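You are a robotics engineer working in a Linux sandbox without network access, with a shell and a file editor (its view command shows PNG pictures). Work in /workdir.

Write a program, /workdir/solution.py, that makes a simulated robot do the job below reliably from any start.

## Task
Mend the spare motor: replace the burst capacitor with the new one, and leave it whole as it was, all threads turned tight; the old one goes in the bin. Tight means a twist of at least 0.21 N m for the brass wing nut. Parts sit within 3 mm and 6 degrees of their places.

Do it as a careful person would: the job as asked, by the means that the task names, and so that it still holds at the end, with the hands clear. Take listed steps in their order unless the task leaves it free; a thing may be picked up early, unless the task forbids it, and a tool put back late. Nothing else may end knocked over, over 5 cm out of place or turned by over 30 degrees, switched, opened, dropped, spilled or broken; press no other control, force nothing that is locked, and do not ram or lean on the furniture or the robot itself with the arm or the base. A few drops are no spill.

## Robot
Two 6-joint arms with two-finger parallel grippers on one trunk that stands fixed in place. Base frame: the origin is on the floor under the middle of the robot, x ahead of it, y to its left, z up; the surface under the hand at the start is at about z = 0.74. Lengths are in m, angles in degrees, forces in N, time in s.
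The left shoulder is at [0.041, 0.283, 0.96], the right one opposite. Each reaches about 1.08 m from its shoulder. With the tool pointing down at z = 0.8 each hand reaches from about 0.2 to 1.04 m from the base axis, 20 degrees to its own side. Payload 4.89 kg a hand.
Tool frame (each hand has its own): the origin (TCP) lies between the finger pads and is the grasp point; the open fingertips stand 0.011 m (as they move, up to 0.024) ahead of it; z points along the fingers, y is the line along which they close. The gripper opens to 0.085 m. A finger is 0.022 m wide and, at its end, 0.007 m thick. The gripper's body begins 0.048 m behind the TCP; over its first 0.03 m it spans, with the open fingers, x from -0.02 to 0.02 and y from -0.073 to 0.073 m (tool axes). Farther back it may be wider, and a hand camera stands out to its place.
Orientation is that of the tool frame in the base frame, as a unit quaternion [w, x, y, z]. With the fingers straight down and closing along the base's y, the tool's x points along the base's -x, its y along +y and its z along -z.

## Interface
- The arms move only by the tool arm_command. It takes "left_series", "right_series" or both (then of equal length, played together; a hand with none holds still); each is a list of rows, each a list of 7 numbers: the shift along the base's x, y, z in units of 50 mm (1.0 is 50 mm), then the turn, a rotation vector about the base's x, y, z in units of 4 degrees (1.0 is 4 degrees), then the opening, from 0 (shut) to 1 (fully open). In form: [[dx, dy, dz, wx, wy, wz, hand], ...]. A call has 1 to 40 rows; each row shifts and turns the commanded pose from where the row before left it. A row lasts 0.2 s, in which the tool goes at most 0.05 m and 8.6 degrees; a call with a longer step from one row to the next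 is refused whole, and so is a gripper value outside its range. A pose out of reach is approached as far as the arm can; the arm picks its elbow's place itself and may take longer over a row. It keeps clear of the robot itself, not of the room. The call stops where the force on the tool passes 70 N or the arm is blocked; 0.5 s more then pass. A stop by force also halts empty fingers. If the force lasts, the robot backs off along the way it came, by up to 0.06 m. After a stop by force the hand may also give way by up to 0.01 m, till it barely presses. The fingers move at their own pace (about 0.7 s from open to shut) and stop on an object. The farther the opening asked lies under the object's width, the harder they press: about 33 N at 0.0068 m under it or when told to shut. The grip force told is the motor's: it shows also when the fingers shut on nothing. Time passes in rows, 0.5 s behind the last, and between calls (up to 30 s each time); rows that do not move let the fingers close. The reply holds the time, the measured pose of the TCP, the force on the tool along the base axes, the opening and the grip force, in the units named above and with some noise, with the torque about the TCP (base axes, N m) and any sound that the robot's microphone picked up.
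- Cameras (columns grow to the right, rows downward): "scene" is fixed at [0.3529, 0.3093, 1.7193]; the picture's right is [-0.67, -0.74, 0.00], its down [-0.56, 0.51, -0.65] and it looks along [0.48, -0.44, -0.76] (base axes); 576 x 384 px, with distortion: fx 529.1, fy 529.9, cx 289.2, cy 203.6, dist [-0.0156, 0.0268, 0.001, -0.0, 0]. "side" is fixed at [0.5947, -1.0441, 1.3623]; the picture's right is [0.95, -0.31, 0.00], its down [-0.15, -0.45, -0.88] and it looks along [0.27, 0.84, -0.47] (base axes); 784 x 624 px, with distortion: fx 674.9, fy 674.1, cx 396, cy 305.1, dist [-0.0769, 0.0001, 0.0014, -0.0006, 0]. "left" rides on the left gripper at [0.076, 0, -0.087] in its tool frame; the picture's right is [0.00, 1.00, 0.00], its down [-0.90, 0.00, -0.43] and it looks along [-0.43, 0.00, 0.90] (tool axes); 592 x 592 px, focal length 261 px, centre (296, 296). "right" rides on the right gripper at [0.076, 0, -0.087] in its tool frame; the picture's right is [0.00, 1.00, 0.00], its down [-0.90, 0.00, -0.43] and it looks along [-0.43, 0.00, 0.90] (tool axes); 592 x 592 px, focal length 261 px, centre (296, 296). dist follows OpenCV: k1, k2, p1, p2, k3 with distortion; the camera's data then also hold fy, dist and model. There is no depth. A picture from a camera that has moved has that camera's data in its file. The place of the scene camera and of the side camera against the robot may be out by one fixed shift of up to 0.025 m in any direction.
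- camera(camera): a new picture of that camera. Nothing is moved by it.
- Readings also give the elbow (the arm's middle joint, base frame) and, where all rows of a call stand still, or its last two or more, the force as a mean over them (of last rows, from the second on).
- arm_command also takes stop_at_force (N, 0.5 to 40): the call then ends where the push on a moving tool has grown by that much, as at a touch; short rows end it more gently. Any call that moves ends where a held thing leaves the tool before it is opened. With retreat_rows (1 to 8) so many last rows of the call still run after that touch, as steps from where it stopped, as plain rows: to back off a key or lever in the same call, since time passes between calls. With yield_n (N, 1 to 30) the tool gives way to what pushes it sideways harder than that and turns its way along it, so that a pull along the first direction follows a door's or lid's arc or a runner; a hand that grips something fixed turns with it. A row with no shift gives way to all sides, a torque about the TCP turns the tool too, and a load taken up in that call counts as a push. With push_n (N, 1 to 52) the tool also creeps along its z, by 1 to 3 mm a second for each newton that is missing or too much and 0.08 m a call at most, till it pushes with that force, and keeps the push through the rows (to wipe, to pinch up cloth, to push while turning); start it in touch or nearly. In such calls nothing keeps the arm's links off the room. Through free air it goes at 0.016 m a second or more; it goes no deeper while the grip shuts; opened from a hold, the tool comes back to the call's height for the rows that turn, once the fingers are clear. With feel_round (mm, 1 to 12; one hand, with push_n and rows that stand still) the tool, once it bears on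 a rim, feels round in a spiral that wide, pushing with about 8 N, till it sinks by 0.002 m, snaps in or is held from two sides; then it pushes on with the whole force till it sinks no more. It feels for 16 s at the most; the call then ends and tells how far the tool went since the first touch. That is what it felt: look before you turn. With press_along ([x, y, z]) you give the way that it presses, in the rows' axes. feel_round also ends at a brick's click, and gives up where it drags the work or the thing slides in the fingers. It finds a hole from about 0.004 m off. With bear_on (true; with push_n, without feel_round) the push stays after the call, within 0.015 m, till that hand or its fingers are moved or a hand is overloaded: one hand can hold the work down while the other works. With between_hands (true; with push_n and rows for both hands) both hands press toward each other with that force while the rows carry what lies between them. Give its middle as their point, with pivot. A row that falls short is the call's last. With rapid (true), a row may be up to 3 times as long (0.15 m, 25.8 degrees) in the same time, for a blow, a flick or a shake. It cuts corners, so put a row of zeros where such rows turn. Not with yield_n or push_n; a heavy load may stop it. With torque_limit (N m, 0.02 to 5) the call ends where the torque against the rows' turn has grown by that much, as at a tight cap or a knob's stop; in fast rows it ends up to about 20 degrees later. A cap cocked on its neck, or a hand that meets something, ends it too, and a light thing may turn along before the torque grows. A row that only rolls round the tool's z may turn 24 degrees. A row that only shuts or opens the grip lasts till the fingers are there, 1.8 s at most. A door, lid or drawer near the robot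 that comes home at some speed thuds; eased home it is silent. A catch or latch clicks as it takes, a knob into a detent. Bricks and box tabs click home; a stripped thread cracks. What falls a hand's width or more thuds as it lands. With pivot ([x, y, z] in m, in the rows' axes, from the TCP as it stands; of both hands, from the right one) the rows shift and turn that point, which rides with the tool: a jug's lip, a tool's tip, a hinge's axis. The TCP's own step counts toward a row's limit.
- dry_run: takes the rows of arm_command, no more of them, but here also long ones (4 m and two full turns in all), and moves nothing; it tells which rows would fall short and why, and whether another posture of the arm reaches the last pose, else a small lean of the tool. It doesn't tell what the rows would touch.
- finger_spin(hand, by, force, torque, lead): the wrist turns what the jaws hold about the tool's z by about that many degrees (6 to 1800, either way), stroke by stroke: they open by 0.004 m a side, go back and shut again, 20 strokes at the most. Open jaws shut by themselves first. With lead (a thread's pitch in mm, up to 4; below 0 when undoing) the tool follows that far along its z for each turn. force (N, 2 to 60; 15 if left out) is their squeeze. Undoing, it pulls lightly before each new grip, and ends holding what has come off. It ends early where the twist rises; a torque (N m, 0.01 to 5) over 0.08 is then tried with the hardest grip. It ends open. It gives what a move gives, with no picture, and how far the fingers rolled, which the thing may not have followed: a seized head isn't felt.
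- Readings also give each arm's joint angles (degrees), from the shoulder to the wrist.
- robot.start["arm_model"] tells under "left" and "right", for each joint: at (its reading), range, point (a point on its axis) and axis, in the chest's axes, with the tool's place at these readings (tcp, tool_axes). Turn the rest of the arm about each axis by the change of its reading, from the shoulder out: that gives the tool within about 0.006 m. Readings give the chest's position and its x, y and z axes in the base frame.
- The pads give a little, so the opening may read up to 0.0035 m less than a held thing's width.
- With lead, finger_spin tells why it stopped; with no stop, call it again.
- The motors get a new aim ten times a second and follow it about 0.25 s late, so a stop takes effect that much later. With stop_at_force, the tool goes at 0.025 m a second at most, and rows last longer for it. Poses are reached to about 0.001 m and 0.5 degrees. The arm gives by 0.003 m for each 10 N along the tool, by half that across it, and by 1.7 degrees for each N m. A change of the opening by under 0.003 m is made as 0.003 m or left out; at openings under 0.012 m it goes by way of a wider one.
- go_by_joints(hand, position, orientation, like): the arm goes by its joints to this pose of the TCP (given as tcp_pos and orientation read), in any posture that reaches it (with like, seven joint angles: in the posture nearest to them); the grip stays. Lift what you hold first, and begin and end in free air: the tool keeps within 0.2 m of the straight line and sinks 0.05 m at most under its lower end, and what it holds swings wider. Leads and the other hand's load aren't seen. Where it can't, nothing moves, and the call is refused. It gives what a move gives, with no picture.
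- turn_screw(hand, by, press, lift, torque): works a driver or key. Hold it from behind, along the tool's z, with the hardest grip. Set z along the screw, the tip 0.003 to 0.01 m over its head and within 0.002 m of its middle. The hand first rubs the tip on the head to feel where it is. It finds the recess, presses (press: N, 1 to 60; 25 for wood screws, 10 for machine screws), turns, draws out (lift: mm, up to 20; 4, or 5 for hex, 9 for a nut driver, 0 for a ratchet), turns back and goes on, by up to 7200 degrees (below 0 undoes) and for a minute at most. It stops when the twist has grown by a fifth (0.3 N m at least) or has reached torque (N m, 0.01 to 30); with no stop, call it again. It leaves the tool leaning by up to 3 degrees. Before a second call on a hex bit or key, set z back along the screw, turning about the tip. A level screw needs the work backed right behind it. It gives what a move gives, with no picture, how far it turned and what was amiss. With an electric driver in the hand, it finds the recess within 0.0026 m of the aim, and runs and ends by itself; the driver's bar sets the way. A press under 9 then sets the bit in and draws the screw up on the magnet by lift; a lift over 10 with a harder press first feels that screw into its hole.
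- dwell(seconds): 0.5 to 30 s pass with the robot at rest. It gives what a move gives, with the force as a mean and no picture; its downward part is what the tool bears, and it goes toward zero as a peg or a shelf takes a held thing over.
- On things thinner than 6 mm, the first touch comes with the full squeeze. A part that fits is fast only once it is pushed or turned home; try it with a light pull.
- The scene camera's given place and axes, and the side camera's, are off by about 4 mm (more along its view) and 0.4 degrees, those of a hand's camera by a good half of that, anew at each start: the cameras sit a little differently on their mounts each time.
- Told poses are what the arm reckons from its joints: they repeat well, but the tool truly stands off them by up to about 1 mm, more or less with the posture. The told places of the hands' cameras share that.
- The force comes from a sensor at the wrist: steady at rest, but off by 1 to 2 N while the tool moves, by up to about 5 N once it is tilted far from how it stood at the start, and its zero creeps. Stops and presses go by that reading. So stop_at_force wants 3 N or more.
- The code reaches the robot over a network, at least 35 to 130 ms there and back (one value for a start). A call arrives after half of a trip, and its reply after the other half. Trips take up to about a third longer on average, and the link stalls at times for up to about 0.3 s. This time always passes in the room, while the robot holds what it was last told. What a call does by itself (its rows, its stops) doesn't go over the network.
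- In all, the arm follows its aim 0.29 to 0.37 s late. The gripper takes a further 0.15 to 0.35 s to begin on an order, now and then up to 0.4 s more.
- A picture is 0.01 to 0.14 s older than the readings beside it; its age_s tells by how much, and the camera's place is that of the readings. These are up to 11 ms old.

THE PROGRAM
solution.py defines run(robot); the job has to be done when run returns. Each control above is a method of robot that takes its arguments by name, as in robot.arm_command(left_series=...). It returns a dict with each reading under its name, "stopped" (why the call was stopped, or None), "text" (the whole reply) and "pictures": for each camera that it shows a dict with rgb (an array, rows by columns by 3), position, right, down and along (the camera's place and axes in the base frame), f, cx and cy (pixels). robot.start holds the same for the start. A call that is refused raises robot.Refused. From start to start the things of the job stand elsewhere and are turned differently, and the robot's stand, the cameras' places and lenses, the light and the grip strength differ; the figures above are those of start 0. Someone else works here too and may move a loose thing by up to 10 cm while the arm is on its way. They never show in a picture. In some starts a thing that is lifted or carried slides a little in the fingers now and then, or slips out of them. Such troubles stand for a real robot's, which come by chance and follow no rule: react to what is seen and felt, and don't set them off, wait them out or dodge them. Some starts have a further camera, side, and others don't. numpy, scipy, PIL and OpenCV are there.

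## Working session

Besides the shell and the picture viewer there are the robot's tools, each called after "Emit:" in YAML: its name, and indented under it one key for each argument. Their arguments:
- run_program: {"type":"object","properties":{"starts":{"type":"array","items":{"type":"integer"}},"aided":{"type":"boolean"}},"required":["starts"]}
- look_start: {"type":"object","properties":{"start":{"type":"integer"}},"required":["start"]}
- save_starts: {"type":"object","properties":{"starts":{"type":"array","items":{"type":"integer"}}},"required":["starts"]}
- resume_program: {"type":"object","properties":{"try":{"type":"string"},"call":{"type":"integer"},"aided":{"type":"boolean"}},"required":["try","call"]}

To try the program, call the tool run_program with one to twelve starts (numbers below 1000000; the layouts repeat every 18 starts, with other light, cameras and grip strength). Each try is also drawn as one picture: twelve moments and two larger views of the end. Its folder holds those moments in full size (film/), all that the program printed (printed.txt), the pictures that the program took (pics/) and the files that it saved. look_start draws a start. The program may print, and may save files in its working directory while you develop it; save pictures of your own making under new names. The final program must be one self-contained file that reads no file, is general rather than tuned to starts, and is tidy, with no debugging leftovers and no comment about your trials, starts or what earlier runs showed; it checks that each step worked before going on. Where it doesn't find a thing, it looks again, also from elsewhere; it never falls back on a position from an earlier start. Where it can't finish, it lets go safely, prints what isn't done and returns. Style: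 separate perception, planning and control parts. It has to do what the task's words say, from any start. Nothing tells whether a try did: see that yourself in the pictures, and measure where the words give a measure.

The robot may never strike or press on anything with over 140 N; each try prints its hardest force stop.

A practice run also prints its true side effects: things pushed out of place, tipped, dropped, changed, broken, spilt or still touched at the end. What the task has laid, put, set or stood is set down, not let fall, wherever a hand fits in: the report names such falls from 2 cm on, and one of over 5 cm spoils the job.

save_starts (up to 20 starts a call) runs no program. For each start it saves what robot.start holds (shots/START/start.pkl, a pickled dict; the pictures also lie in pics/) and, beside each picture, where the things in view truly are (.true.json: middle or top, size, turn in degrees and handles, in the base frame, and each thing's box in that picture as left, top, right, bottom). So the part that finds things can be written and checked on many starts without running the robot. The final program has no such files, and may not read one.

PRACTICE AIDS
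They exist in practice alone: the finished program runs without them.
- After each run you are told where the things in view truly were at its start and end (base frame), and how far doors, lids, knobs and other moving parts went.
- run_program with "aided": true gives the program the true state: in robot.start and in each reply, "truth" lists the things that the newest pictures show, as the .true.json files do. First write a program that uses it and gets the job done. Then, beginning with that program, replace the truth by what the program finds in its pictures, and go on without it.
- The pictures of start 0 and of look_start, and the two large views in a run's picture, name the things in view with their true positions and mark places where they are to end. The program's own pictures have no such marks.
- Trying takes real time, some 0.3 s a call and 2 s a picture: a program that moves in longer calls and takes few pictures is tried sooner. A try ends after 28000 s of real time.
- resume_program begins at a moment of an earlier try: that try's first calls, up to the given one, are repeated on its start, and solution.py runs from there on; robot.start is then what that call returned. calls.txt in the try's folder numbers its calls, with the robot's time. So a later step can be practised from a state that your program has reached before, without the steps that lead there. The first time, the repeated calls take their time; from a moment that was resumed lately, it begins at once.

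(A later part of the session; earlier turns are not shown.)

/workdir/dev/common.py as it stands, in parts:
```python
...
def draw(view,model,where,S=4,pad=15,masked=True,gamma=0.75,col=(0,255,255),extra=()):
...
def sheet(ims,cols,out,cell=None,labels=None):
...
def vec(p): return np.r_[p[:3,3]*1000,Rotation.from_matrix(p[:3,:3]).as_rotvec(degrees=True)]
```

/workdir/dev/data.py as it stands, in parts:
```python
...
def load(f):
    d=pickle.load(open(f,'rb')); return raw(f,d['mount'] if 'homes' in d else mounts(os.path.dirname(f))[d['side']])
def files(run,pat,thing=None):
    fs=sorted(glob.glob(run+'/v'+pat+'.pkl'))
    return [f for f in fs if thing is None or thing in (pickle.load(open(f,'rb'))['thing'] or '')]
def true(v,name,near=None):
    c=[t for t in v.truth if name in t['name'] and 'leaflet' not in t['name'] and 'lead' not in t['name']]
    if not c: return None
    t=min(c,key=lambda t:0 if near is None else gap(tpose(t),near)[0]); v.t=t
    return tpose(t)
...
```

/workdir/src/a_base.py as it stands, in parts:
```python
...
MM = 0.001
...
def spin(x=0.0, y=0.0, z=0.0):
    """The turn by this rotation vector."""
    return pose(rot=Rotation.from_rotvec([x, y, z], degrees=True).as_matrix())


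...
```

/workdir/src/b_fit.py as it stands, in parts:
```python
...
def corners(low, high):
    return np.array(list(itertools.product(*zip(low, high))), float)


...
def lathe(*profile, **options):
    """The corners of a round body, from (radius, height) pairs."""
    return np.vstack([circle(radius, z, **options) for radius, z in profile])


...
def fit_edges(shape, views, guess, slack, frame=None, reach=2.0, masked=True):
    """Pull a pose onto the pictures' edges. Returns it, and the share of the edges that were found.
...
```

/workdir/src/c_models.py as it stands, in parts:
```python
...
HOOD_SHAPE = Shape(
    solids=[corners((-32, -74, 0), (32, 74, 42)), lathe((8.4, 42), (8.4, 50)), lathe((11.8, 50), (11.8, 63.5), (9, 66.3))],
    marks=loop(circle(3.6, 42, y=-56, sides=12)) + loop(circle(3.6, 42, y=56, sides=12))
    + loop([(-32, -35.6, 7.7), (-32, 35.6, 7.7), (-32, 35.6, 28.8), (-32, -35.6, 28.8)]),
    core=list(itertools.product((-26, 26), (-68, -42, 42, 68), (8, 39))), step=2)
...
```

```bash
cd /workdir; cat src/h_job.py; cat dev/hooks.py dev/stub.py dev/common.py dev/data.py
```

```text
# ======================================================================================
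# Control: the job
# ======================================================================================

TIGHTENING_TWIST = 0.34     # N m; the nuts need 0.21
ATTEMPTS = 6


class Job(Worker):
    def __init__(self, robot):
        super().__init__(robot)
        self.nuts, self.terminals = {}, {}
        self.hood = self.old = self.new = self.bin = None

    def steps(self):
        """What is to be done, in order, as (description, action) pairs."""
        return [("find the motor", self.find_motor),
                ("find the new capacitor and the bin", self.survey),
                ("take off the right wing nut", lambda: self.remove_nut(self.nuts["right"])),
                ("take off the left wing nut", lambda: self.remove_nut(self.nuts["left"])),
                ("take off the hood", self.remove_hood),
                ("pull the right terminal", lambda: self.unplug(self.terminals["right"])),
                ("pull the left terminal", lambda: self.unplug(self.terminals["left"])),
                ("put the burst capacitor in the bin", self.scrap_old),
                ("seat the new capacitor", self.seat_new),
                ("push on the right terminal", lambda: self.plug(self.terminals["right"])),
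                ("push on the left terminal", lambda: self.plug(self.terminals["left"])),
                ("put the hood back", self.fit_hood),
                ("tighten the right wing nut", lambda: self.fit_nut(self.nuts["right"])),
                ("tighten the left wing nut", lambda: self.fit_nut(self.nuts["left"]))]

    # ---- taking stock ----

    def find_motor(self):
        self.bench, views = None, []
        for side in self.hands:
            self.use(side)
            self.calibrate()
        for x, y in ((0.75, 0.12), (0.7, 0.35), (0.55, 0.15)):
            for side in (-1, 1):
                views += self.views_of((x, side * y, TABLE_HEIGHT + NUT_SEAT), 0.42, [0], 18)
            unit = find_unit(views)
            if unit is not None:
                break
        else:
            raise Trouble("the motor is not to be seen")
        self.set_up(unit)
        views = self.views_of(apply(self.hood.pose, (0, 0, 0.04)), 0.2, (60, -60, 0))
        hood = adjusted(self.hood, views, 8 * MM, 4, rise=8 * MM)
        if hood is None:
            raise Trouble("the hood does not show clearly")
        self.set_up(raised(hood, -HOOD_SEAT))

    def set_up(self, unit):
        """Model the bench with the unit at this pose and all its parts fitted."""
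        for name, side, look in (("right", -1, GREEN_TERMINAL_LOOK), ("left", 1, BLACK_TERMINAL_LOOK)):
            self.nuts[name] = Thing(f"{name} wing nut", NUT, NUT_LOOK, unit @ shift(0, side * STUD_Y, NUT_SEAT), side)
            self.terminals[name] = Thing(f"{name} terminal", TERMINAL, look, unit @ shift(0, side * TAB_Y, TERMINAL_SEAT), side)
        self.hood = Thing("hood", HOOD, HOOD_LOOK, unit @ shift(z=HOOD_SEAT))
        self.old = Thing("burst capacitor", CAPACITOR, OLD_CAPACITOR_LOOK, unit @ shift(z=CAPACITOR_SEAT))
        self.new = Thing("new capacitor", CAPACITOR, NEW_CAPACITOR_LOOK)
        self.new.home = self.old.home
        self.bin = Thing("bin", BIN, BIN_LOOK)
        self.bench = Bench(unit, [*self.nuts.values(), *self.terminals.values(), self.hood, self.old, self.new, self.bin])

    def survey(self):
        views = self.overview()
        self.bench.free_table = FreeTable(views, self.bench.unit)
        for thing in (self.bin, self.new):
            thing.pose = find(thing, views, self.bench, place(self.bench.unit), (0.3, 0.55))
            self.examine(thing)

    # ---- the wing nuts ----

    def regrip_nut(self, foot, back):
        """Open, turn the wrist back, and grip the nut again, whose foot is at that point."""
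        hand, grasp = self.hand, next(NUT.grasps())[1]
        hand.load = Load(hand.load.thing, shift(z=hand.load.grip[2, 3]) @ FINGERS_DOWN)
        hand.play([NUT.opening, *hand.rolled(back)])
        hand.aim, hand.load = hand.pose, Load(hand.load.thing, inverse(grasp))
        hand.play([upright(foot, lean_and_yaw(hand.aim)[1]) @ grasp, None, 0.0], 1)
        if not hand.holds(NUT):
            raise Trouble(f"the jaws missed the {hand.load.thing.name}")

    def unscrew(self):
        """Undo the held nut by half turns until it comes free."""
        hand, nut = self.hand, self.hand.load.thing
        foot = place(nut.pose)
        for stroke in range(30):
            before = place(nut.pose)
            angle = 180 if stroke else max(90 - hand.reach.roll(hand.pose), 5)
            hand.play(hand.rolled(angle, pitch=THREAD_PITCH), 1)
            foot[2] += angle / 360 * THREAD_PITCH
            if stroke in (1, 2):
                foot[:2] = (before + place(nut.pose))[:2] / 2
                nut.home = pose((*foot[:2], nut.home[2, 3]), nut.home[:3, :3])
            if foot[2] - nut.home[2, 3] > 3.5 * MM and hand.comes_free():
                return
            self.regrip_nut(foot, -180)
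        raise Trouble(f"the {nut.name} does not come off")

    def run_down(self):
        """Turn the held nut down its stud by half turns until it bears on the hood."""
        hand, nut = self.hand, self.hand.load.thing
        foot = place(nut.pose)
        for stroke in range(30):
            before = place(nut.pose)
            angle = -180 if stroke else min(-80 - hand.reach.roll(hand.pose), -5)
            push = {"push_n": 5} if stroke < 2 else {}
            if hand.play(hand.rolled(angle, 15, THREAD_PITCH), 1, torque_limit=0.12, **push):
                break
            if stroke < 2 and angle < -170:
                foot[:2] = (before + place(nut.pose))[:2] / 2
            if stroke == 3 and hand.comes_free():
                self.lift()
                raise Trouble(f"the {nut.name} does not take its thread")
            foot[2] = (foot[2] + angle / 360 * THREAD_PITCH + nut.pose[2, 3]) / 2
            self.regrip_nut(foot, 180)
        if nut.height > 4 * MM:
            raise Trouble(f"the {nut.name} does not run down")

    def tighten(self):
        hand, twists = self.hand, [0.0]
        while np.mean(twists[-2:]) < TIGHTENING_TWIST:
            if hand.reach.roll(hand.pose) < -165:
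                raise Trouble(f"the {hand.load.thing.name} does not get tight")
            hand.play(hand.rolled(-3), 1)
            twists.append(abs(hand.twist))

    def remove_nut(self, nut):
        self.examine(nut)
        if nut.at_home:
            self.take(nut, [(0, nut.pose)])
            self.unscrew()
            self.lift()
            self.park()
        elif nut.pose[2, 3] > self.bench.table_z + BOARD_TOP:
            self.move_aside(nut)

    def fit_nut(self, nut):
        self.examine(nut)
        if nut.has_entered:
            self.take(nut, [(0, nut.pose)])
        else:
            self.take(nut, [(abs(yaw) / 90, nut.home @ spin(z=yaw)) for yaw in range(-120, 121, 30)])
            hand, grip = self.hand, self.hand.load.grip
            yaw = hand.reach.bearing(tool_down(place(nut.home))) + 100
            self.insert(nut.home @ spin(z=yaw - lean_and_yaw(hand.tool_for(nut.home))[1]), 4)
            if has_slid(grip, hand.load) or not hand.holds(NUT):
                raise Trouble(f"the {nut.name} slid in the fingers")
            hand.press(5)
        self.run_down()
        self.tighten()
        self.let_go()
        self.check_seated(nut)

    # ---- the hood ----

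    def remove_hood(self):
        self.examine(self.hood)
        if self.hood.pose[2, 3] > self.bench.table_z + BOARD_TOP / 2:
            self.take(self.hood, [(0, self.hood.pose)])
            if self.hood.is_seated:
                self.hood.home = upright((*place(self.hood.pose)[:2], self.hood.home[2, 3]), heading(self.hood.pose))
            self.lift()
            self.park()

    def fit_hood(self):
        self.examine(self.hood)
        if not self.hood.is_seated:
            self.insert(self.take(self.hood, [(0, self.hood.home)]), 6)
            self.let_go()
            self.check_seated(self.hood)

    # ---- the terminals ----

    def unplug(self, terminal):
        if terminal.astray or not terminal.at_home:
            self.examine(terminal)
        places = self.bench.board_places(terminal)
        if min(gap(terminal.pose, where)[0] for _, where in places) < 0.02:
            return
        if self.bench.choose_grasp(self.reaches, terminal, gripped_pose(terminal), places) is None:
            self.move_aside(self.new)
        where = self.take(terminal, places)
        self.lift()
        self.set_down(where)

    def plug(self, terminal):
        terminal.home = self.new.pose @ shift(0, terminal.side * TAB_Y, TERMINAL_SEAT - CAPACITOR_SEAT)
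        if terminal.astray or not terminal.at_home:
            self.examine(terminal)
        self.insert(self.take(terminal, [(0, terminal.home)]), 4)
        self.hand.heard.clear()
        for force in (20, 30, 40, 50):
            self.hand.press(force)
            if "snap" in self.hand.heard:
                return self.let_go()
        raise Trouble(f"the {terminal.name} did not snap home")

    # ---- the capacitors ----

    def scrap_old(self):
        old, bench = self.old, self.bench
        self.examine(self.bin)
        if old.astray or not old.at_home:
            self.examine(old)
        if bench.in_bin(old.pose):
            return
        where = self.take(old, bin_places(self.bin.pose))
        self.lift()
        view = self.bring(where, bench.lift(old, where))
        seen = find(self.bin, [view], bench, place(self.bin.pose), (0.12, 0.12))
        if seen is None:
            raise Trouble("the bin is not where it was")
        self.bin.pose = seen
        where = bench.choose_goal(self.hand.reach, old, inverse(self.hand.load.grip), bin_places(seen))[1]
        if where is None:
            raise Trouble("the bin is out of this hand's reach")
        self.set_down(where)
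        self.examine(old)
        if not bench.in_bin(old.pose):
            raise Trouble("the burst capacitor is not in the bin")

    def find_key(self):
        """Measure which way the new capacitor's key points."""
        new, views = self.new, []
        for yaws in ((-110, 0, 110), (140, 55, -55)):
            views += self.views_of(apply(new.pose, middle_of(new.look)), 0.22, yaws, 0)
            where = adjusted(new, views, 3 * MM, 0)
            if where is None:
                raise Trouble("the new capacitor is not where it was")
            where, sureness = turned_to_key(views, where)
            new.pose = fit_edges(new.look.shape, views, where, (MM, MM, 0, 0, 0, 3))[0]
            if sureness > 0.7:
                break

    def seat_new(self):
        new = self.new
        self.examine(new)
        if not new.is_seated:
            if not new.at_home:
                self.find_key()
            self.insert(self.take(new, [(0, new.home)]), 8, (0, 0, 4, -4, 8, -8))
            self.let_go()
            self.check_seated(new)


def attempt(job, action, troubles):
    """Try an action a few times, clearing up in between. Returns the last trouble if it never works."""
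    last = None
    for _ in range(ATTEMPTS):
        try:
            if last:
                job.recover()
            action()
            return None
        except troubles as trouble:
            last = trouble
    return last


def run(robot):
    job, troubles = Job(robot), (Trouble, robot.Refused)
    steps = job.steps()
    for number, (_, action) in enumerate(steps):
        trouble = attempt(job, action, troubles)
        if trouble:
            print(f"Stopped because {trouble}. Not done: {'; '.join(text for text, _ in steps[number:])}.")
            attempt(job, job.recover, troubles)
            break
    attempt(job, job.leave, troubles)

# ---- development hooks ----
import pickle,sys,traceback,time as _time
np.set_printoptions(suppress=True,linewidth=220)
_LOG=open('log.txt','w'); _N=[0]; _JOB=[None]
def log(*a): print(*a,file=_LOG,flush=True)
def _v(p): return None if p is None else f"{np.round(place(p)*1000,1)} y{heading(p):.1f} t{tilt(p):.0f}"
def _who():
    f=sys._getframe(2); names=[]; thing=None
    while f:
        n=f.f_code.co_name
        if n not in ('<lambda>','run','play','move','go','<module>','_command','<listcomp>') and 'self' in f.f_locals and isinstance(f.f_locals['self'],(Worker,Hand)): names.append(n)
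        t=f.f_locals.get('thing') or f.f_locals.get('nut') or f.f_locals.get('terminal') or f.f_locals.get('new')
        if thing is None and isinstance(t,Thing): thing=t
        f=f.f_back
    return names[::-1],thing
_cmd0=Hand._command
def _cmd(self,steps,**o):
    n=len(self.heard); r=_cmd0(self,steps,**o); R=self.reading; s=self.side; l,y=lean_and_yaw(self.pose)
    h=f"h={((self.pose@self.load.grip)[2,3]-self.load.thing.home[2,3])*1000:.1f}" if self.load else ''
    log(f"{R['time']:.0f} {s[0]} {'>'.join(_who()[0])} p={np.round(place(self.pose)*1000,1)} e={np.round((place(self.pose)-place(self.aim))*1000,1)} yaw={y:.1f} lean={np.round(l[:2],1)} F={R[s+'_wrist_force']} Mz={self.twist} w={self.width*1000:.1f} {h}",self.heard[n:] or '',(r or '').split('hand): ')[-1][:60])
    return r
Hand._command=_cmd
_look0=Hand.look
class _Tap:
    def __init__(s,robot): s.robot=robot
    def camera(s,**k): s.reply=s.robot.camera(**k); return s.reply
def _look(self):
    robot=self.robot; self.robot=tap=_Tap(robot)
    try: v=_look0(self)
    finally: self.robot=robot
    v.truth=tap.reply.get('truth') or []
    names,thing=_who(); thing=self.load.thing if self.load else thing; B=_JOB[0].bench
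    names=[n for n in names if n!='views_of']
    _N[0]+=1; v.name=name=f"{_N[0]:03d}_{self.side[0]}_{'-'.join(names[:1]+names[1:][-1:])}"
    cv2.imwrite('v'+name+'.png',v.rgb[:,:,::-1])
    pickle.dump(dict(f=v.focal,tool=v.tool,opening=v.opening,side=self.side,truth=v.truth,names=names,time=self.reading['time'],mount=self.mount,
        thing=thing and thing.name,guess=thing and thing.pose,grip=self.load and self.load.grip,
        known={t.name:t.pose for t in B.things} if B else None,homes={t.name:t.home for t in B.things} if B else None,astray=thing and thing.astray,unit=B and B.unit),open('v'+name+'.pkl','wb'))
    log('  LOOK',name,thing and thing.name,[(t.get('centre',t.get('top')),t.get('yaw'),t.get('tilt')) for t in v.truth if thing and tname(thing) in t['name'] and 'leaflet' not in t['name']] or '')
    return v
Hand.look=_look
_init0=Job.__init__
def _init(self,robot): _JOB[0]=self; _init0(self,robot)
Job.__init__=_init
_tinit=Trouble.__init__
def _trouble(self,*a): log('  TROUBLE',*a); print('  trouble:',str(a[0])[:110],round(max(h.reading['time'] for h in _JOB[0].hands.values()))); _tinit(self,*a)
Trouble.__init__=_trouble
_S=[]
def _wrap(name,show):
    f=globals()[name]
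    def g(*a,**k):
        t0=_time.process_time(); r=f(*a,**k); show(r,_time.process_time()-t0,*a,**k); return r
    globals()[name]=g
def _err(thing,views,r):
    p=r is not None and truth_of(thing,views,r)
    if p is None or p is False: return ''
    d=apply(r,middle_of(thing.look))-apply(p,middle_of(thing.look))
    return f"ERR {np.round(d*1000,1)} {wrap(heading(r)-heading(p),thing.look.period):.1f}"
def _scores(): s=[round(float(x),2) for x in _S]; _S.clear(); return s
_wrap('search',lambda r,t,*a,**k:_S.append(r[1]))
_wrap('find',lambda r,t,thing,views,b,c,sp:log('  find',thing.name,sp,_v(r),_scores()[:14],f'{t:.1f}s',_err(thing,views,r)))
_wrap('adjusted',lambda r,t,thing,views,*a,**k:log('  adjusted',thing.name,_v(r),_scores(),f'{t:.1f}s',_err(thing,views,r)))
_wrap('held',lambda r,t,load,view:log('  held',load.thing.name,np.round((place(r)-place(load.grip))*1000,1),round(gap(r,load.grip)[1],1),_scores(),f'{t:.1f}s',_err(load.thing,[view],view.tool@r)))
_wrap('find_unit',lambda r,t,views:log('  unit',_v(r),_scores(),f'{t:.1f}s'))
_wrap('find_mount',lambda r,t,view:log('  mount',r is not None and np.round(place(r)*1000,1)))
_wrap('turned_to_key',lambda r,t,*a:log('  key',_v(r[0]),round(r[1],2)))
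_attempt0=attempt
def attempt(job,action,troubles):
    try: r=_attempt0(job,action,troubles)
    except Exception: log(traceback.format_exc()); raise
    return r

# ---- truth stubs ----
TN={NUT:'wing nut',HOOD:'hood',BIN:'scrap tray'}
def tname(thing):
    if thing.part is TERMINAL: return ('green' if thing.side<0 else 'black')+' push-on'
    return TN.get(thing.part,thing.name)
def tpose(t):
    n=t['name']
    if 'tray' in n: return upright(np.array(t['top'])-(0,0,BIN_FLOOR),t['yaw'])
    c=np.array(t['centre']); h=t['size'][2]
    if 'nut' in n: return upright(c-(0,0,h/2),t['yaw'])
    p=upright(c-(0,0,h/2),t['yaw']+90)
    return p@shift(x=0.002) if 'capacitor' in n else p
def truth_of(thing,views,near=None):
    near=thing.pose if near is None else near
    for v in views[::-1]:
        c=[tpose(t) for t in v.truth if tname(thing) in t['name'] and 'leaflet' not in t['name']]
        if c:
            p=min(c,key=lambda p:0 if near is None else gap(p,near)[0])
            if thing.part is NUT and near is not None and abs(wrap(heading(p)-heading(near)))>90: p=p@spin(z=180)
            return p
import sys,pickle,glob,os,json,time
for _f in sorted(glob.glob('/workdir/src/[a-y]_*.py')): exec(compile(open(_f).read(),_f,'exec'))
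np.set_printoptions(suppress=True,precision=2,linewidth=200)
def cam_pose(p): return pose(p['position'],np.array([p['right'],p['down'],p['along']]).T)
def draw(view,model,where,S=4,pad=15,masked=True,gamma=0.75,col=(0,255,255),extra=()):
    e=model.edges_from(apply(inverse(where),view.eye)); px,n=edge_pixels(view,e,where)
    ok=view.shows(px)>0.9 if masked else np.ones(len(px),bool)
    inb=((px>0)&(px<view.size)).all(1)
    if not inb.any(): return np.zeros((50,50,3),np.uint8)
    lo=np.maximum(px[inb].min(0)-pad,0).astype(int); hi=np.minimum(px[inb].max(0)+pad,view.size).astype(int)
    im=(255*(view.rgb[lo[1]:hi[1],lo[0]:hi[0],::-1]/255.)**gamma).astype(np.uint8)
    im=cv2.resize(im,None,fx=S,fy=S,interpolation=cv2.INTER_CUBIC)
    for p,o in zip(px,ok):
        q=(p-lo+0.5)*S
        cv2.circle(im,(int(q[0]),int(q[1])),1 if S>2.5 else 0,col if o else (255,0,255),-1)
    return im
def sheet(ims,cols,out,cell=None,labels=None):
    if cell:
        ims=[cv2.resize(i,None,fx=min(cell[0]/i.shape[1],cell[1]/i.shape[0]),fy=min(cell[0]/i.shape[1],cell[1]/i.shape[0]),interpolation=cv2.INTER_AREA) for i in ims]
    h=max(i.shape[0] for i in ims); w=max(i.shape[1] for i in ims); rows=(len(ims)+cols-1)//cols
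    M=np.zeros((rows*h,cols*w,3),np.uint8)
    for k,i in enumerate(ims):
        M[k//cols*h:k//cols*h+i.shape[0],k%cols*w:k%cols*w+i.shape[1]]=i
        if labels: cv2.putText(M,str(labels[k]),(k%cols*w+3,k//cols*h+12),0,0.42,(255,255,0),1)
    cv2.imwrite('/workdir/v/'+out+'.png',M)
def vec(p): return np.r_[p[:3,3]*1000,Rotation.from_matrix(p[:3,:3]).as_rotvec(degrees=True)]
exec(open('/workdir/dev/common.py').read())
exec(open('/workdir/dev/stub.py').read())
def runs(pat): return sorted(r for r in glob.glob(f'/workdir/runs/{pat}_start*') if glob.glob(r+'/v001*.pkl'))
RUNS=runs('01[5-7]')
def raw(f,mount=CAMERA_MOUNT):
    d=pickle.load(open(f,'rb')); im=cv2.imread(f[:-3]+'png')[:,:,::-1]
    v=View(dict(rgb=im,f=d['f'],cx=296,cy=296),d['tool'],mount,d['opening'])
    v.truth=d['truth']; v.d=d; v.name=f.split('/')[-2]+'/'+f.split('/')[-1][:-4]; return v
_M={}
def mounts(run):
    c=run+'/mounts.pkl'
    if run not in _M:
        if not os.path.exists(c):
            m={}
            for f in sorted(glob.glob(run+'/v00[12]*.pkl')):
                v=raw(f); m[v.d['side']]=find_mount(v)
            pickle.dump(m,open(c,'wb'))
        _M[run]=pickle.load(open(c,'rb'))
    return _M[run]
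def load(f):
    d=pickle.load(open(f,'rb')); return raw(f,d['mount'] if 'homes' in d else mounts(os.path.dirname(f))[d['side']])
def files(run,pat,thing=None):
    fs=sorted(glob.glob(run+'/v'+pat+'.pkl'))
    return [f for f in fs if thing is None or thing in (pickle.load(open(f,'rb'))['thing'] or '')]
def true(v,name,near=None):
    c=[t for t in v.truth if name in t['name'] and 'leaflet' not in t['name'] and 'lead' not in t['name']]
    if not c: return None
    t=min(c,key=lambda t:0 if near is None else gap(tpose(t),near)[0]); v.t=t
    return tpose(t)
def job_of(v):
    j=Job.__new__(Job); j.nuts={}; j.terminals={}; j.set_up(v.d['unit'])
    for t in j.bench.things:
        t.pose=v.d['known'][t.name]
        if 'homes' in v.d: t.home=v.d['homes'][t.name]
    j.by={t.name:t for t in j.bench.things}; j.thing=j.by.get(v.d['thing'])
    if j.thing: j.thing.astray=bool(v.d.get('astray'))
    return j
```

View /workdir/v/a.png

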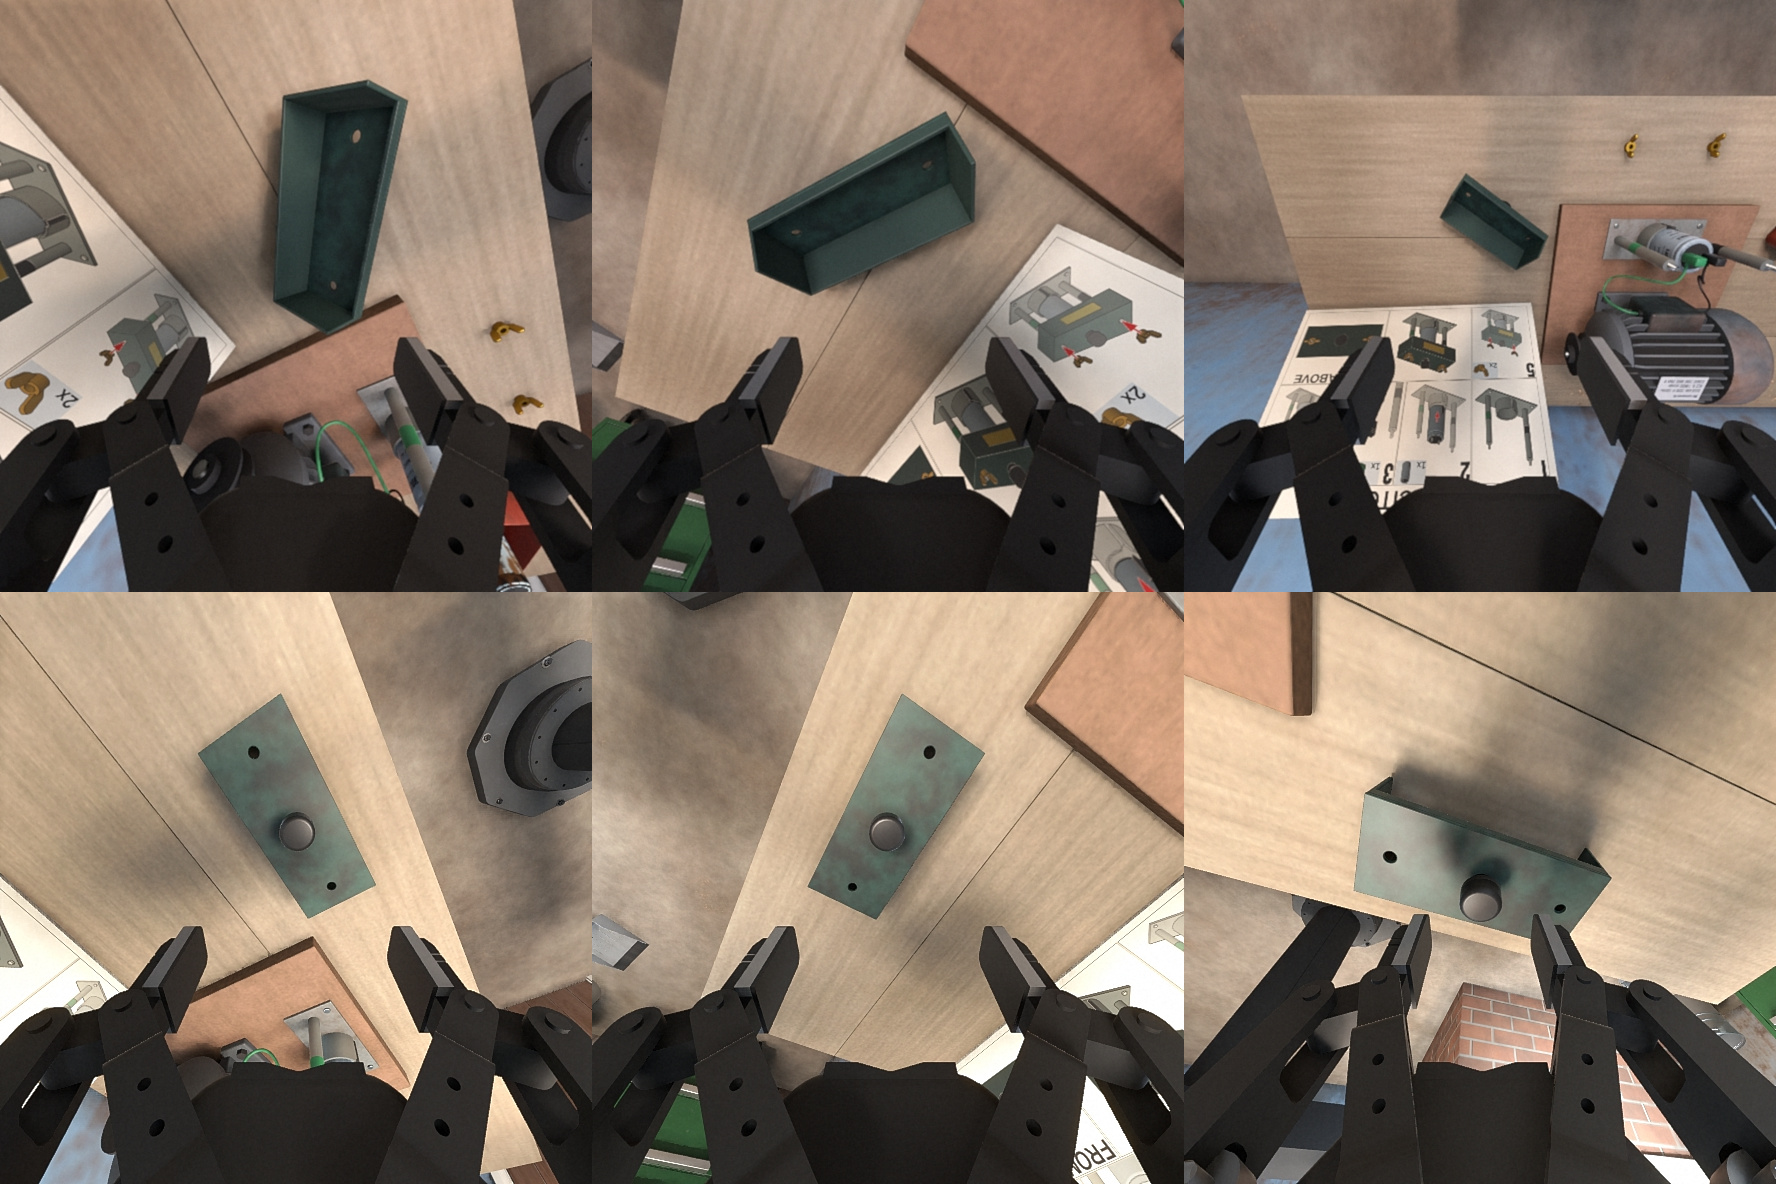

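```bash
cd /workdir; ls runs | tail -20; ls runs/019_start0 | head -30; ls runs/019_start0/*.pkl | xargs -n1 basename | tr '\n' ' '; grep -n "hood" runs/019_start15/log.txt | grep -v "^[0-9]*:[0-9]" | cut -c1-200 | head -50
```

```text
017_start12
017_start13
017_start14
017_start17
017_start2
017_start3
017_start6
017_start7
017_start8
017_start9
018_start0
018_start11
018_start15
018_start5
019_start0
019_start1
019_start11
019_start15
019_start5
019_start8
calls.txt
film
film.png
log.txt
pics
printed.txt
solution.py
v001_l_find_motor-calibrate.pkl
v001_l_find_motor-calibrate.png
v002_r_find_motor-calibrate.pkl
v002_r_find_motor-calibrate.png
v003_r_find_motor.pkl
v003_r_find_motor.png
v004_l_find_motor.pkl
v004_l_find_motor.png
v005_r_find_motor.pkl
v005_r_find_motor.png
v006_r_find_motor.pkl
v006_r_find_motor.png
v007_r_find_motor.pkl
v007_r_find_motor.png
v008_r_survey-overview.pkl
v008_r_survey-overview.png
v009_r_survey-overview.pkl
v009_r_survey-overview.png
v010_l_survey-overview.pkl
v010_l_survey-overview.png
v011_l_survey-overview.pkl
v011_l_survey-overview.png
v012_l_survey-examine.pkl
v001_l_find_motor-calibrate.pkl v002_r_find_motor-calibrate.pkl v003_r_find_motor.pkl v004_l_find_motor.pkl v005_r_find_motor.pkl v006_r_find_motor.pkl v007_r_find_motor.pkl v008_r_survey-overview.pkl v009_r_survey-overview.pkl v010_l_survey-overview.pkl v011_l_survey-overview.pkl v012_l_survey-examine.pkl v013_l_survey-examine.pkl v014_r_survey-examine.pkl v015_r_survey-examine.pkl v016_r_remove_nut-examine.pkl v017_r_remove_nut-examine.pkl v018_r_remove_nut-take.pkl v019_r_remove_nut-bring.pkl v020_r_remove_nut-examine.pkl v021_r_remove_nut-examine.pkl v022_r_remove_nut-take.pkl v023_r_remove_nut-bring.pkl v024_r_remove_hood-examine.pkl v025_r_remove_hood-examine.pkl v026_r_remove_hood-take.pkl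 v027_r_remove_hood-bring.pkl v028_r_unplug-bring.pkl v029_r_unplug-bring.pkl v030_l_scrap_old-examine.pkl v031_l_scrap_old-examine.pkl v032_l_scrap_old-bring.pkl v033_l_scrap_old-bring.pkl v034_l_scrap_old-examine.pkl v035_l_scrap_old-examine.pkl v036_r_seat_new-examine.pkl v037_r_seat_new-examine.pkl v038_r_seat_new-find_key.pkl v039_r_seat_new-find_key.pkl v040_r_seat_new-find_key.pkl v041_r_seat_new-take.pkl v042_r_seat_new-bring.pkl v043_r_seat_new-examine.pkl v044_r_seat_new-examine.pkl v045_r_plug-examine.pkl v046_r_plug-examine.pkl v047_r_plug-take.pkl v048_r_plug-bring.pkl v049_l_plug-examine.pkl v050_l_plug-examine.pkl v051_r_plug-take.pkl v052_r_plug-bring.pkl v053_r_fit_hood-examine.pkl v054_r_fit_hood-examine.pkl v055_r_fit_hood-take.pkl v056_r_fit_hood-bring.pkl v057_r_fit_hood-examine.pkl v058_r_fit_hood-examine.pkl v059_r_fit_nut-examine.pkl v060_r_fit_nut-examine.pkl v061_r_fit_nut-take.pkl v062_r_fit_nut-bring.pkl v063_r_fit_nut-examine.pkl v064_r_fit_nut-examine.pkl v065_r_fit_nut-examine.pkl v066_r_fit_nut-examine.pkl v067_r_fit_nut-take.pkl v068_r_fit_nut-bring.pkl v069_r_fit_nut-examine.pkl v070_r_fit_nut-examine.pkl 20:  adjusted hood [854.6 -50.3 848.6] y-0.0 t0 [0.71] 0.3s ERR [-0.4 -0.3  0.6] -0.0
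175:  LOOK 024_r_remove_hood-examine hood [([0.855, -0.05, 0.881], -90.0, 0)]
177:  LOOK 025_r_remove_hood-examine hood [([0.855, -0.05, 0.881], -90.0, 0)]
178:  find hood (0.015, 0.015) [854.7 -50.5 848.7] y-0.1 t0 [0.27, 0.23, 0.67] 0.8s ERR [-0.3 -0.5  0.7] -0.1
180:  LOOK 026_r_remove_hood-take hood [([0.855, -0.05, 0.881], -90.0, 0)]
181:  adjusted hood [854.9 -50.4 848.7] y-0.1 t0 [0.81] 0.1s ERR [-0.1 -0.4  0.7] -0.1
189:  LOOK 027_r_remove_hood-bring hood [([0.755, -0.32, 0.793], -90.0, 0)]
190:  held hood [-0.   0.   0.1] 0.1 [0.84, 0.84] 0.1s ERR [-0.  -0.4  1. ] 0.0
337:  LOOK 053_r_fit_hood-examine hood [([0.754, -0.32, 0.773], -90.0, 0)]
339:  LOOK 054_r_fit_hood-examine hood [([0.754, -0.32, 0.773], -90.0, 0)]
340:  find hood (0.015, 0.015) [ 754.1 -320.1  740.7] y-179.9 t0 [0.81] 0.3s ERR [ 0.1 -0.1  0.7] -179.9
342:  LOOK 055_r_fit_hood-take hood [([0.754, -0.32, 0.773], -90.0, 0)]
343:  adjusted hood [ 753.9 -319.8  740.7] y-180.0 t0 [0.43] 0.1s ERR [-0.1  0.2  0.7] -180.0
350:  LOOK 056_r_fit_hood-bring hood [([0.854, -0.051, 0.949], 89.0, 0)]
351:  held hood [ 0.2 -0.  -0.3] 0.2 [0.36, 0.36] 0.2s ERR [ 0.4 -0.4  0.8] -179.7
359:  LOOK 057_r_fit_hood-examine hood [([0.855, -0.05, 0.881], 90.0, 3)]
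361:  LOOK 058_r_fit_hood-examine hood [([0.855, -0.05, 0.881], 90.0, 3)]
362:  find hood (0.015, 0.015) [854.2 -49.9 849.6] y-0.3 t0 [0.26, 0.23, 0.57] 0.7s ERR [-0.8  0.1  1.6] 179.7
```

```bash
cd /workdir; head -12 runs/019_start0/calls.txt; tail -3 runs/019_start0/calls.txt; cat runs/019_start0/printed.txt | head -20; grep -n "tighten" runs/019_start0/log.txt | cut -c1-220 | awk '{print $1,$3,$(NF-2),$(NF-1),$NF}' | head -60
```

```text
1 2.1 s arm_command
2 2.2 s camera
3 4.2 s arm_command
4 4.3 s camera
5 7.3 s arm_command
6 7.4 s camera
7 10.4 s arm_command
8 13.3 s arm_command
9 13.4 s camera
10 20.3 s arm_command
11 26.3 s arm_command
12 26.4 s camera
474 1121.3 s arm_command
475 1121.4 s camera
476 1126.5 s arm_command
421:915 fit_nut>tighten Mz=0.18 w=12.0 h=-0.1
422:916 fit_nut>tighten Mz=0.17 w=12.0 h=-0.1
423:918 fit_nut>tighten Mz=0.22 w=12.0 h=-0.1
424:919 fit_nut>tighten Mz=0.27 w=12.0 h=-0.1
425:920 fit_nut>tighten Mz=0.28 w=12.0 h=-0.1
426:921 fit_nut>tighten Mz=0.26 w=12.3 h=-0.1
427:922 fit_nut>tighten Mz=0.33 w=12.3 h=-0.1
428:923 fit_nut>tighten Mz=0.3 w=12.3 h=-0.1
429:924 fit_nut>tighten Mz=0.35 w=12.3 h=-0.1
430:925 fit_nut>tighten Mz=0.49 w=12.9 h=-0.1
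494:1082 fit_nut>tighten Mz=0.13 w=12.0 h=0.9
495:1084 fit_nut>tighten Mz=0.14 w=12.3 h=0.9
496:1085 fit_nut>tighten Mz=0.16 w=12.3 h=0.9
497:1086 fit_nut>tighten Mz=0.18 w=12.3 h=0.9
498:1087 fit_nut>tighten Mz=0.24 w=12.3 h=0.9
499:1088 fit_nut>tighten Mz=0.17 w=12.9 h=0.9
500:1089 fit_nut>tighten Mz=0.18 w=12.9 h=0.9
501:1090 fit_nut>tighten Mz=0.15 w=12.9 h=0.9
502:1091 fit_nut>tighten Mz=0.12 w=12.9 h=0.9
503:1092 fit_nut>tighten Mz=0.13 w=12.9 h=0.9
504:1093 fit_nut>tighten Mz=0.12 w=12.9 h=0.9
505:1094 fit_nut>tighten Mz=0.07 w=12.9 h=0.9
506:1096 fit_nut>tighten Mz=0.05 w=12.9 h=0.9
507:1097 fit_nut>tighten Mz=0.03 w=12.9 h=0.9
508:1098 fit_nut>tighten Mz=0.0 w=12.3 h=0.9
509:1099 fit_nut>tighten Mz=0.01 w=12.3 h=0.9
510:1100 fit_nut>tighten Mz=0.13 w=12.0 h=0.9
511:1101 fit_nut>tighten Mz=0.16 w=12.0 h=0.9
512:1102 fit_nut>tighten Mz=0.27 w=12.0 h=0.9
513:1103 fit_nut>tighten Mz=0.2 w=12.0 h=0.9
514:1104 fit_nut>tighten Mz=0.36 w=12.3 h=0.9
515:1105 fit_nut>tighten Mz=0.28 w=12.3 h=0.9
516:1106 fit_nut>tighten Mz=0.41 w=12.3 h=0.9
```

```bash
cd /workdir; for r in runs/019_start{0,8,11,15} runs/018_start0; do echo $r; grep "tighten " $r/log.txt | sed -E 's/.*yaw=([-0-9.]+).*Mz=([-0-9.]+).*/\1:\2/' | tr '\n' ' '; echo; grep -E "LOOK.*fit_nut-examine" $r/log.txt | tail -1 | cut -c1-200; done
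```

```text
runs/019_start0
89.8:0.18 86.8:0.17 83.9:0.22 80.9:0.27 77.9:0.28 74.9:0.26 72.1:0.33 69.1:0.3 66.1:0.35 63.1:0.49 -49.5:0.13 -52.7:0.14 -55.5:0.16 -58.6:0.18 -61.6:0.24 -64.8:0.17 -67.9:0.18 -70.6:0.15 -73.7:0.12 -76.8:0.13 -79.9:0.12 -83.1:0.07 -85.8:0.05 -88.7:0.03 -91.9:0.0 -94.8:0.01 -97.9:0.13 -100.6:0.16 -103.4:0.27 -106.4:0.2 -109.4:0.36 -112.4:0.28 -115.4:0.41 
  LOOK 070_r_fit_nut-examine left wing nut [([0.855, -0.044, 0.9], -93.0, 0), ([0.855, -0.156, 0.9], -94.0, 0)]
runs/019_start8
90.6:0.18 87.7:0.16 84.7:0.23 81.9:0.22 78.9:0.32 75.8:0.32 72.9:0.28 70.0:0.3 67.2:0.36 64.1:0.52 -44.2:0.13 -47.4:0.11 -50.2:0.13 -53.2:0.18 -56.2:0.18 -59.1:0.21 -62.1:0.18 -65.3:0.15 -68.2:0.16 -71.4:0.12 -74.5:0.06 -77.7:0.09 -80.6:0.02 -83.7:0.05 -86.4:0.02 -89.5:-0.01 -92.8:-0.02 -95.3:0.05 -98.1:0.16 -101.2:0.27 -104.0:0.26 -107.2:0.29 -110.0:0.31 -112.8:0.37 -115.8:0.48 
  LOOK 070_r_fit_nut-examine left wing nut [([0.755, -0.044, 0.9], -93.0, 0), ([0.755, -0.156, 0.9], -93.0, 0)]
runs/019_start11
94.9:0.2 91.9:0.13 89.0:0.23 86.1:0.23 83.2:0.27 80.0:0.28 77.4:0.31 74.3:0.36 71.4:0.44 60.8:0.11 57.8:0.14 54.8:0.17 51.8:0.16 48.8:0.18 45.9:0.23 42.9:0.21 40.0:0.27 37.1:0.33 34.0:0.34 31.0:0.37 
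  LOOK 070_l_fit_nut-examine left wing nut [([0.855, 0.056, 0.9], 54.0, 0), ([0.855, -0.056, 0.9], -85.0, 0)]
runs/019_start15
93.6:0.19 90.6:0.12 87.6:0.17 84.8:0.17 81.9:0.26 78.8:0.23 76.0:0.33 73.0:0.37 55.5:0.1 52.6:0.09 49.5:0.16 46.8:0.18 43.4:0.16 40.7:0.23 37.6:0.25 34.9:0.21 31.8:0.31 28.8:0.37 25.8:0.38 
  LOOK 070_l_fit_nut-examine left wing nut [([0.855, 0.006, 0.9], 48.0, 0), ([0.855, -0.106, 0.9], -84.0, 0)]
runs/018_start0
```

```bash
cd /workdir; cp -r src src_old2; python - <<'E'
import re
p='src/c_models.py'; s=open(p).read()
s=s.replace('''    solids=[corners((-32, -74, 0), (32, 74, 42)), lathe((8.4, 42), (8.4, 50)), lathe((11.8, 50), (11.8, 63.5), (9, 66.3))],
''','''    solids=[corners((-31.8, -73.8, 39), (32, 73.8, 42)), corners((-32, -73.8, 0), (-29, 73.8, 41.8)),
            *(corners((-31.8, side * 71, 0), (31.8, side * 74, 41.8)) for side in (-1, 1)),
            lathe((8.4, 42), (8.4, 50)), lathe((11.8, 50), (11.8, 63.5), (9, 66.3))],
''')
open(p,'w').write(s)
E
cat > dev/t18.py <<'E'
exec(open('/workdir/dev/data.py').read())
ims=[];L=[]
for run,pat in (('019_start15','055*'),('019_start15','056*'),('019_start0','055*'),('019_start0','005*')):
    v=load(files('/workdir/runs/'+run,pat)[0]); t=true(v,'hood')
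    w,s=fit_edges(HOOD_SHAPE,[v],t,(2*MM,2*MM,MM,0,0,2)); w2,s2=fit_edges(HOOD_SHAPE,[v],t@spin(z=180),(2*MM,2*MM,MM,0,0,2))
    print(run,pat,vec(w)-vec(t),s,s2); ims.append(draw(v,HOOD_SHAPE,w,3))
run='/workdir/runs/019_start1'
print([os.path.basename(f)[1:-4] for f in files(run,'*','hood')])
sheet(ims,2,'a',(800,520))
E
python dev/t18.py; grep -E "LOOK|TROUBLE|find" runs/019_start1/log.txt | grep -i hood | cut -c1-220 | tail -32
```

```text
019_start15 055* [0.18 0.22 0.94 0.   0.   0.12] 0.6624735746105268 0.6095196009032615
019_start15 056* [ 0.07 -0.33  1.33  0.    0.    0.28] 0.6091744909335853 0.5839968939237029
019_start0 055* [ 0.12 -0.07  0.42  0.    0.    0.23] 0.7537156606613755 0.6145492355569309
019_start0 005* [-0.1  -0.28  0.62  0.    0.    0.11] 0.7882374386822496 0.7901908240285787
['024_r_remove_hood-examine', '025_r_remove_hood-examine', '026_r_remove_hood-take', '027_r_remove_hood-bring', '053_r_fit_hood-examine', '054_r_fit_hood-examine', '055_r_fit_hood-take', '056_r_fit_hood-examine', '057_r_fit_hood-examine', '058_r_fit_hood-overview', '059_r_fit_hood-overview', '060_l_fit_hood-overview', '061_l_fit_hood-overview', '062_r_fit_hood-overview', '063_r_fit_hood-overview', '064_l_fit_hood-overview', '065_l_fit_hood-overview', '066_r_fit_hood-examine', '067_r_fit_hood-examine', '068_r_fit_hood-take', '069_r_fit_hood-examine', '070_r_fit_hood-examine', '071_r_fit_hood-overview', '072_r_fit_hood-overview', '073_l_fit_hood-overview', '074_l_fit_hood-overview', '075_r_fit_hood-overview', '076_r_fit_hood-overview', '077_l_fit_hood-overview', '078_l_fit_hood-overview', '079_r_fit_hood-examine', '080_r_fit_hood-examine', '081_r_fit_hood-overview', '082_r_fit_hood-overview', '083_l_fit_hood-overview', '084_l_fit_hood-overview', '085_r_fit_hood-overview', '086_r_fit_hood-overview',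 '087_l_fit_hood-overview', '088_l_fit_hood-overview', '089_r_fit_hood-examine', '090_r_fit_hood-examine', '091_r_fit_hood-take', '092_r_fit_hood-examine', '093_r_fit_hood-examine', '094_r_fit_hood-overview', '095_r_fit_hood-overview', '096_l_fit_hood-overview', '097_l_fit_hood-overview', '098_r_fit_hood-overview', '099_r_fit_hood-overview', '100_l_fit_hood-overview', '101_l_fit_hood-overview', '102_r_fit_hood-examine', '103_r_fit_hood-examine', '104_r_fit_hood-overview', '105_r_fit_hood-overview', '106_l_fit_hood-overview', '107_l_fit_hood-overview', '108_r_fit_hood-overview', '109_r_fit_hood-overview', '110_l_fit_hood-overview', '111_l_fit_hood-overview', '112_r_fit_hood-examine', '113_r_fit_hood-examine', '114_r_fit_hood-take', '115_r_fit_hood-examine', '116_r_fit_hood-examine', '117_r_fit_hood-overview', '118_r_fit_hood-overview', '119_l_fit_hood-overview', '120_l_fit_hood-overview', '121_r_fit_hood-overview', '122_r_fit_hood-overview', '123_l_fit_hood-overview', '124_l_fit_hood-overview', '125_r_fit_hood-examine', '126_r_fit_hood-examine', '127_r_fit_hood-overview', '128_r_fit_hood-overview', '129_l_fit_hood-overview', '130_l_fit_hood-overview', '131_r_fit_hood-overview', '132_r_fit_hood-overview', '133_l_fit_hood-overview', '134_l_fit_hood-overview', '135_r_fit_hood-examine', '136_r_fit_hood-examine', '137_r_fit_hood-overview', '138_r_fit_hood-overview', '139_l_fit_hood-overview', '140_l_fit_hood-overview', '141_r_fit_hood-overview', '142_r_fit_hood-overview', '143_l_fit_hood-overview', '144_l_fit_hood-overview', '145_r_fit_hood-examine', '146_r_fit_hood-examine', '147_r_fit_hood-overview', '148_r_fit_hood-overview', '149_l_fit_hood-overview', '150_l_fit_hood-overview', '151_r_fit_hood-overview', '152_r_fit_hood-overview', '153_l_fit_hood-overview', '154_l_fit_hood-overview',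 '155_r_fit_hood-examine', '156_r_fit_hood-examine', '157_r_fit_hood-overview', '158_r_fit_hood-overview', '159_l_fit_hood-overview', '160_l_fit_hood-overview', '161_r_fit_hood-overview', '162_r_fit_hood-overview', '163_l_fit_hood-overview', '164_l_fit_hood-overview', '165_r_fit_hood-examine', '166_r_fit_hood-examine', '167_r_fit_hood-overview', '168_r_fit_hood-overview', '169_l_fit_hood-overview', '170_l_fit_hood-overview', '171_r_fit_hood-overview', '172_r_fit_hood-overview', '173_l_fit_hood-overview', '174_l_fit_hood-overview']
  LOOK 153_l_fit_hood-overview hood [([0.825, -0.35, 0.77], -125.0, 133)]
  LOOK 154_l_fit_hood-overview hood [([0.825, -0.35, 0.77], -125.0, 133)]
  find hood (0.3, 0.55) [ 836.4 -357.2  740.9] y143.3 t0 [0.18, 0.11, 0.07, 0.35, 0.13, 0.09, 0.09, 0.12, 0.31, 0.08, 0.17, 0.09, 0.02] 5.3s ERR [11.4 -7.2  3.9] 178.3
  LOOK 155_r_fit_hood-examine hood [([0.825, -0.35, 0.77], -125.0, 133)]
  LOOK 156_r_fit_hood-examine hood [([0.825, -0.35, 0.77], -125.0, 133)]
  find hood (0.015, 0.015) None [0.26] 0.4s 
  find hood (0.13, 0.13) None [0.08, 0.21, 0.06, 0.06, 0.07, 0.07, 0.28, 0.1, 0.07, 0.06, 0.07, 0.1] 4.1s 
  LOOK 157_r_fit_hood-overview hood [([0.825, -0.35, 0.77], -125.0, 133)]
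  LOOK 158_r_fit_hood-overview hood [([0.825, -0.35, 0.77], -125.0, 133)]
  LOOK 159_l_fit_hood-overview hood [([0.825, -0.35, 0.77], -125.0, 133)]
  LOOK 160_l_fit_hood-overview hood [([0.825, -0.35, 0.77], -125.0, 133)]
  find hood (0.3, 0.55) None [0.17, 0.04, 0.06, 0.05, 0.07, 0.22, 0.2, 0.28, 0.05, 0.09, 0.06, 0.07, 0.03] 7.8s 
  LOOK 161_r_fit_hood-overview hood [([0.825, -0.35, 0.77], -125.0, 133)]
  LOOK 162_r_fit_hood-overview hood [([0.825, -0.35, 0.77], -125.0, 133)]
  LOOK 163_l_fit_hood-overview hood [([0.825, -0.35, 0.77], -125.0, 133)]
  LOOK 164_l_fit_hood-overview hood [([0.825, -0.35, 0.77], -125.0, 133)]
  find hood (0.3, 0.55) [ 836.5 -357.1  740.9] y143.4 t0 [0.19, 0.11, 0.07, 0.34, 0.14, 0.09, 0.09, 0.31, 0.08, 0.13, 0.19, 0.08, 0.02] 4.5s ERR [11.5 -7.1  3.9] 178.4
  LOOK 165_r_fit_hood-examine hood [([0.825, -0.35, 0.77], -125.0, 133)]
  LOOK 166_r_fit_hood-examine hood [([0.825, -0.35, 0.77], -125.0, 133)]
  find hood (0.015, 0.015) None [0.26] 0.4s 
  find hood (0.13, 0.13) None [0.08, 0.21, 0.06, 0.06, 0.07, 0.07, 0.28, 0.1, 0.08, 0.06, 0.07, 0.1] 4.0s 
  LOOK 167_r_fit_hood-overview hood [([0.825, -0.35, 0.77], -125.0, 133)]
  LOOK 168_r_fit_hood-overview hood [([0.825, -0.35, 0.77], -125.0, 133)]
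  LOOK 169_l_fit_hood-overview hood [([0.825, -0.35, 0.77], -125.0, 133)]
  LOOK 170_l_fit_hood-overview hood [([0.825, -0.35, 0.77], -125.0, 133)]
  find hood (0.3, 0.55) None [0.22, 0.04, 0.06, 0.05, 0.07, 0.22, 0.14, 0.29, 0.05, 0.06, 0.08, 0.07, 0.03] 8.6s 
  LOOK 171_r_fit_hood-overview hood [([0.825, -0.35, 0.77], -125.0, 133)]
  LOOK 172_r_fit_hood-overview hood [([0.825, -0.35, 0.77], -125.0, 133)]
  LOOK 173_l_fit_hood-overview hood [([0.825, -0.35, 0.77], -125.0, 133)]
  LOOK 174_l_fit_hood-overview hood [([0.825, -0.35, 0.77], -125.0, 133)]
  find hood (0.3, 0.55) [ 838.1 -358.5  740.4] y145.3 t0 [0.17, 0.11, 0.08, 0.35, 0.13, 0.09, 0.08, 0.13, 0.31, 0.08, 0.17, 0.08, 0.02] 4.9s ERR [13.1 -8.5  3.4] -179.7
  TROUBLE the hood does not show clearly
```

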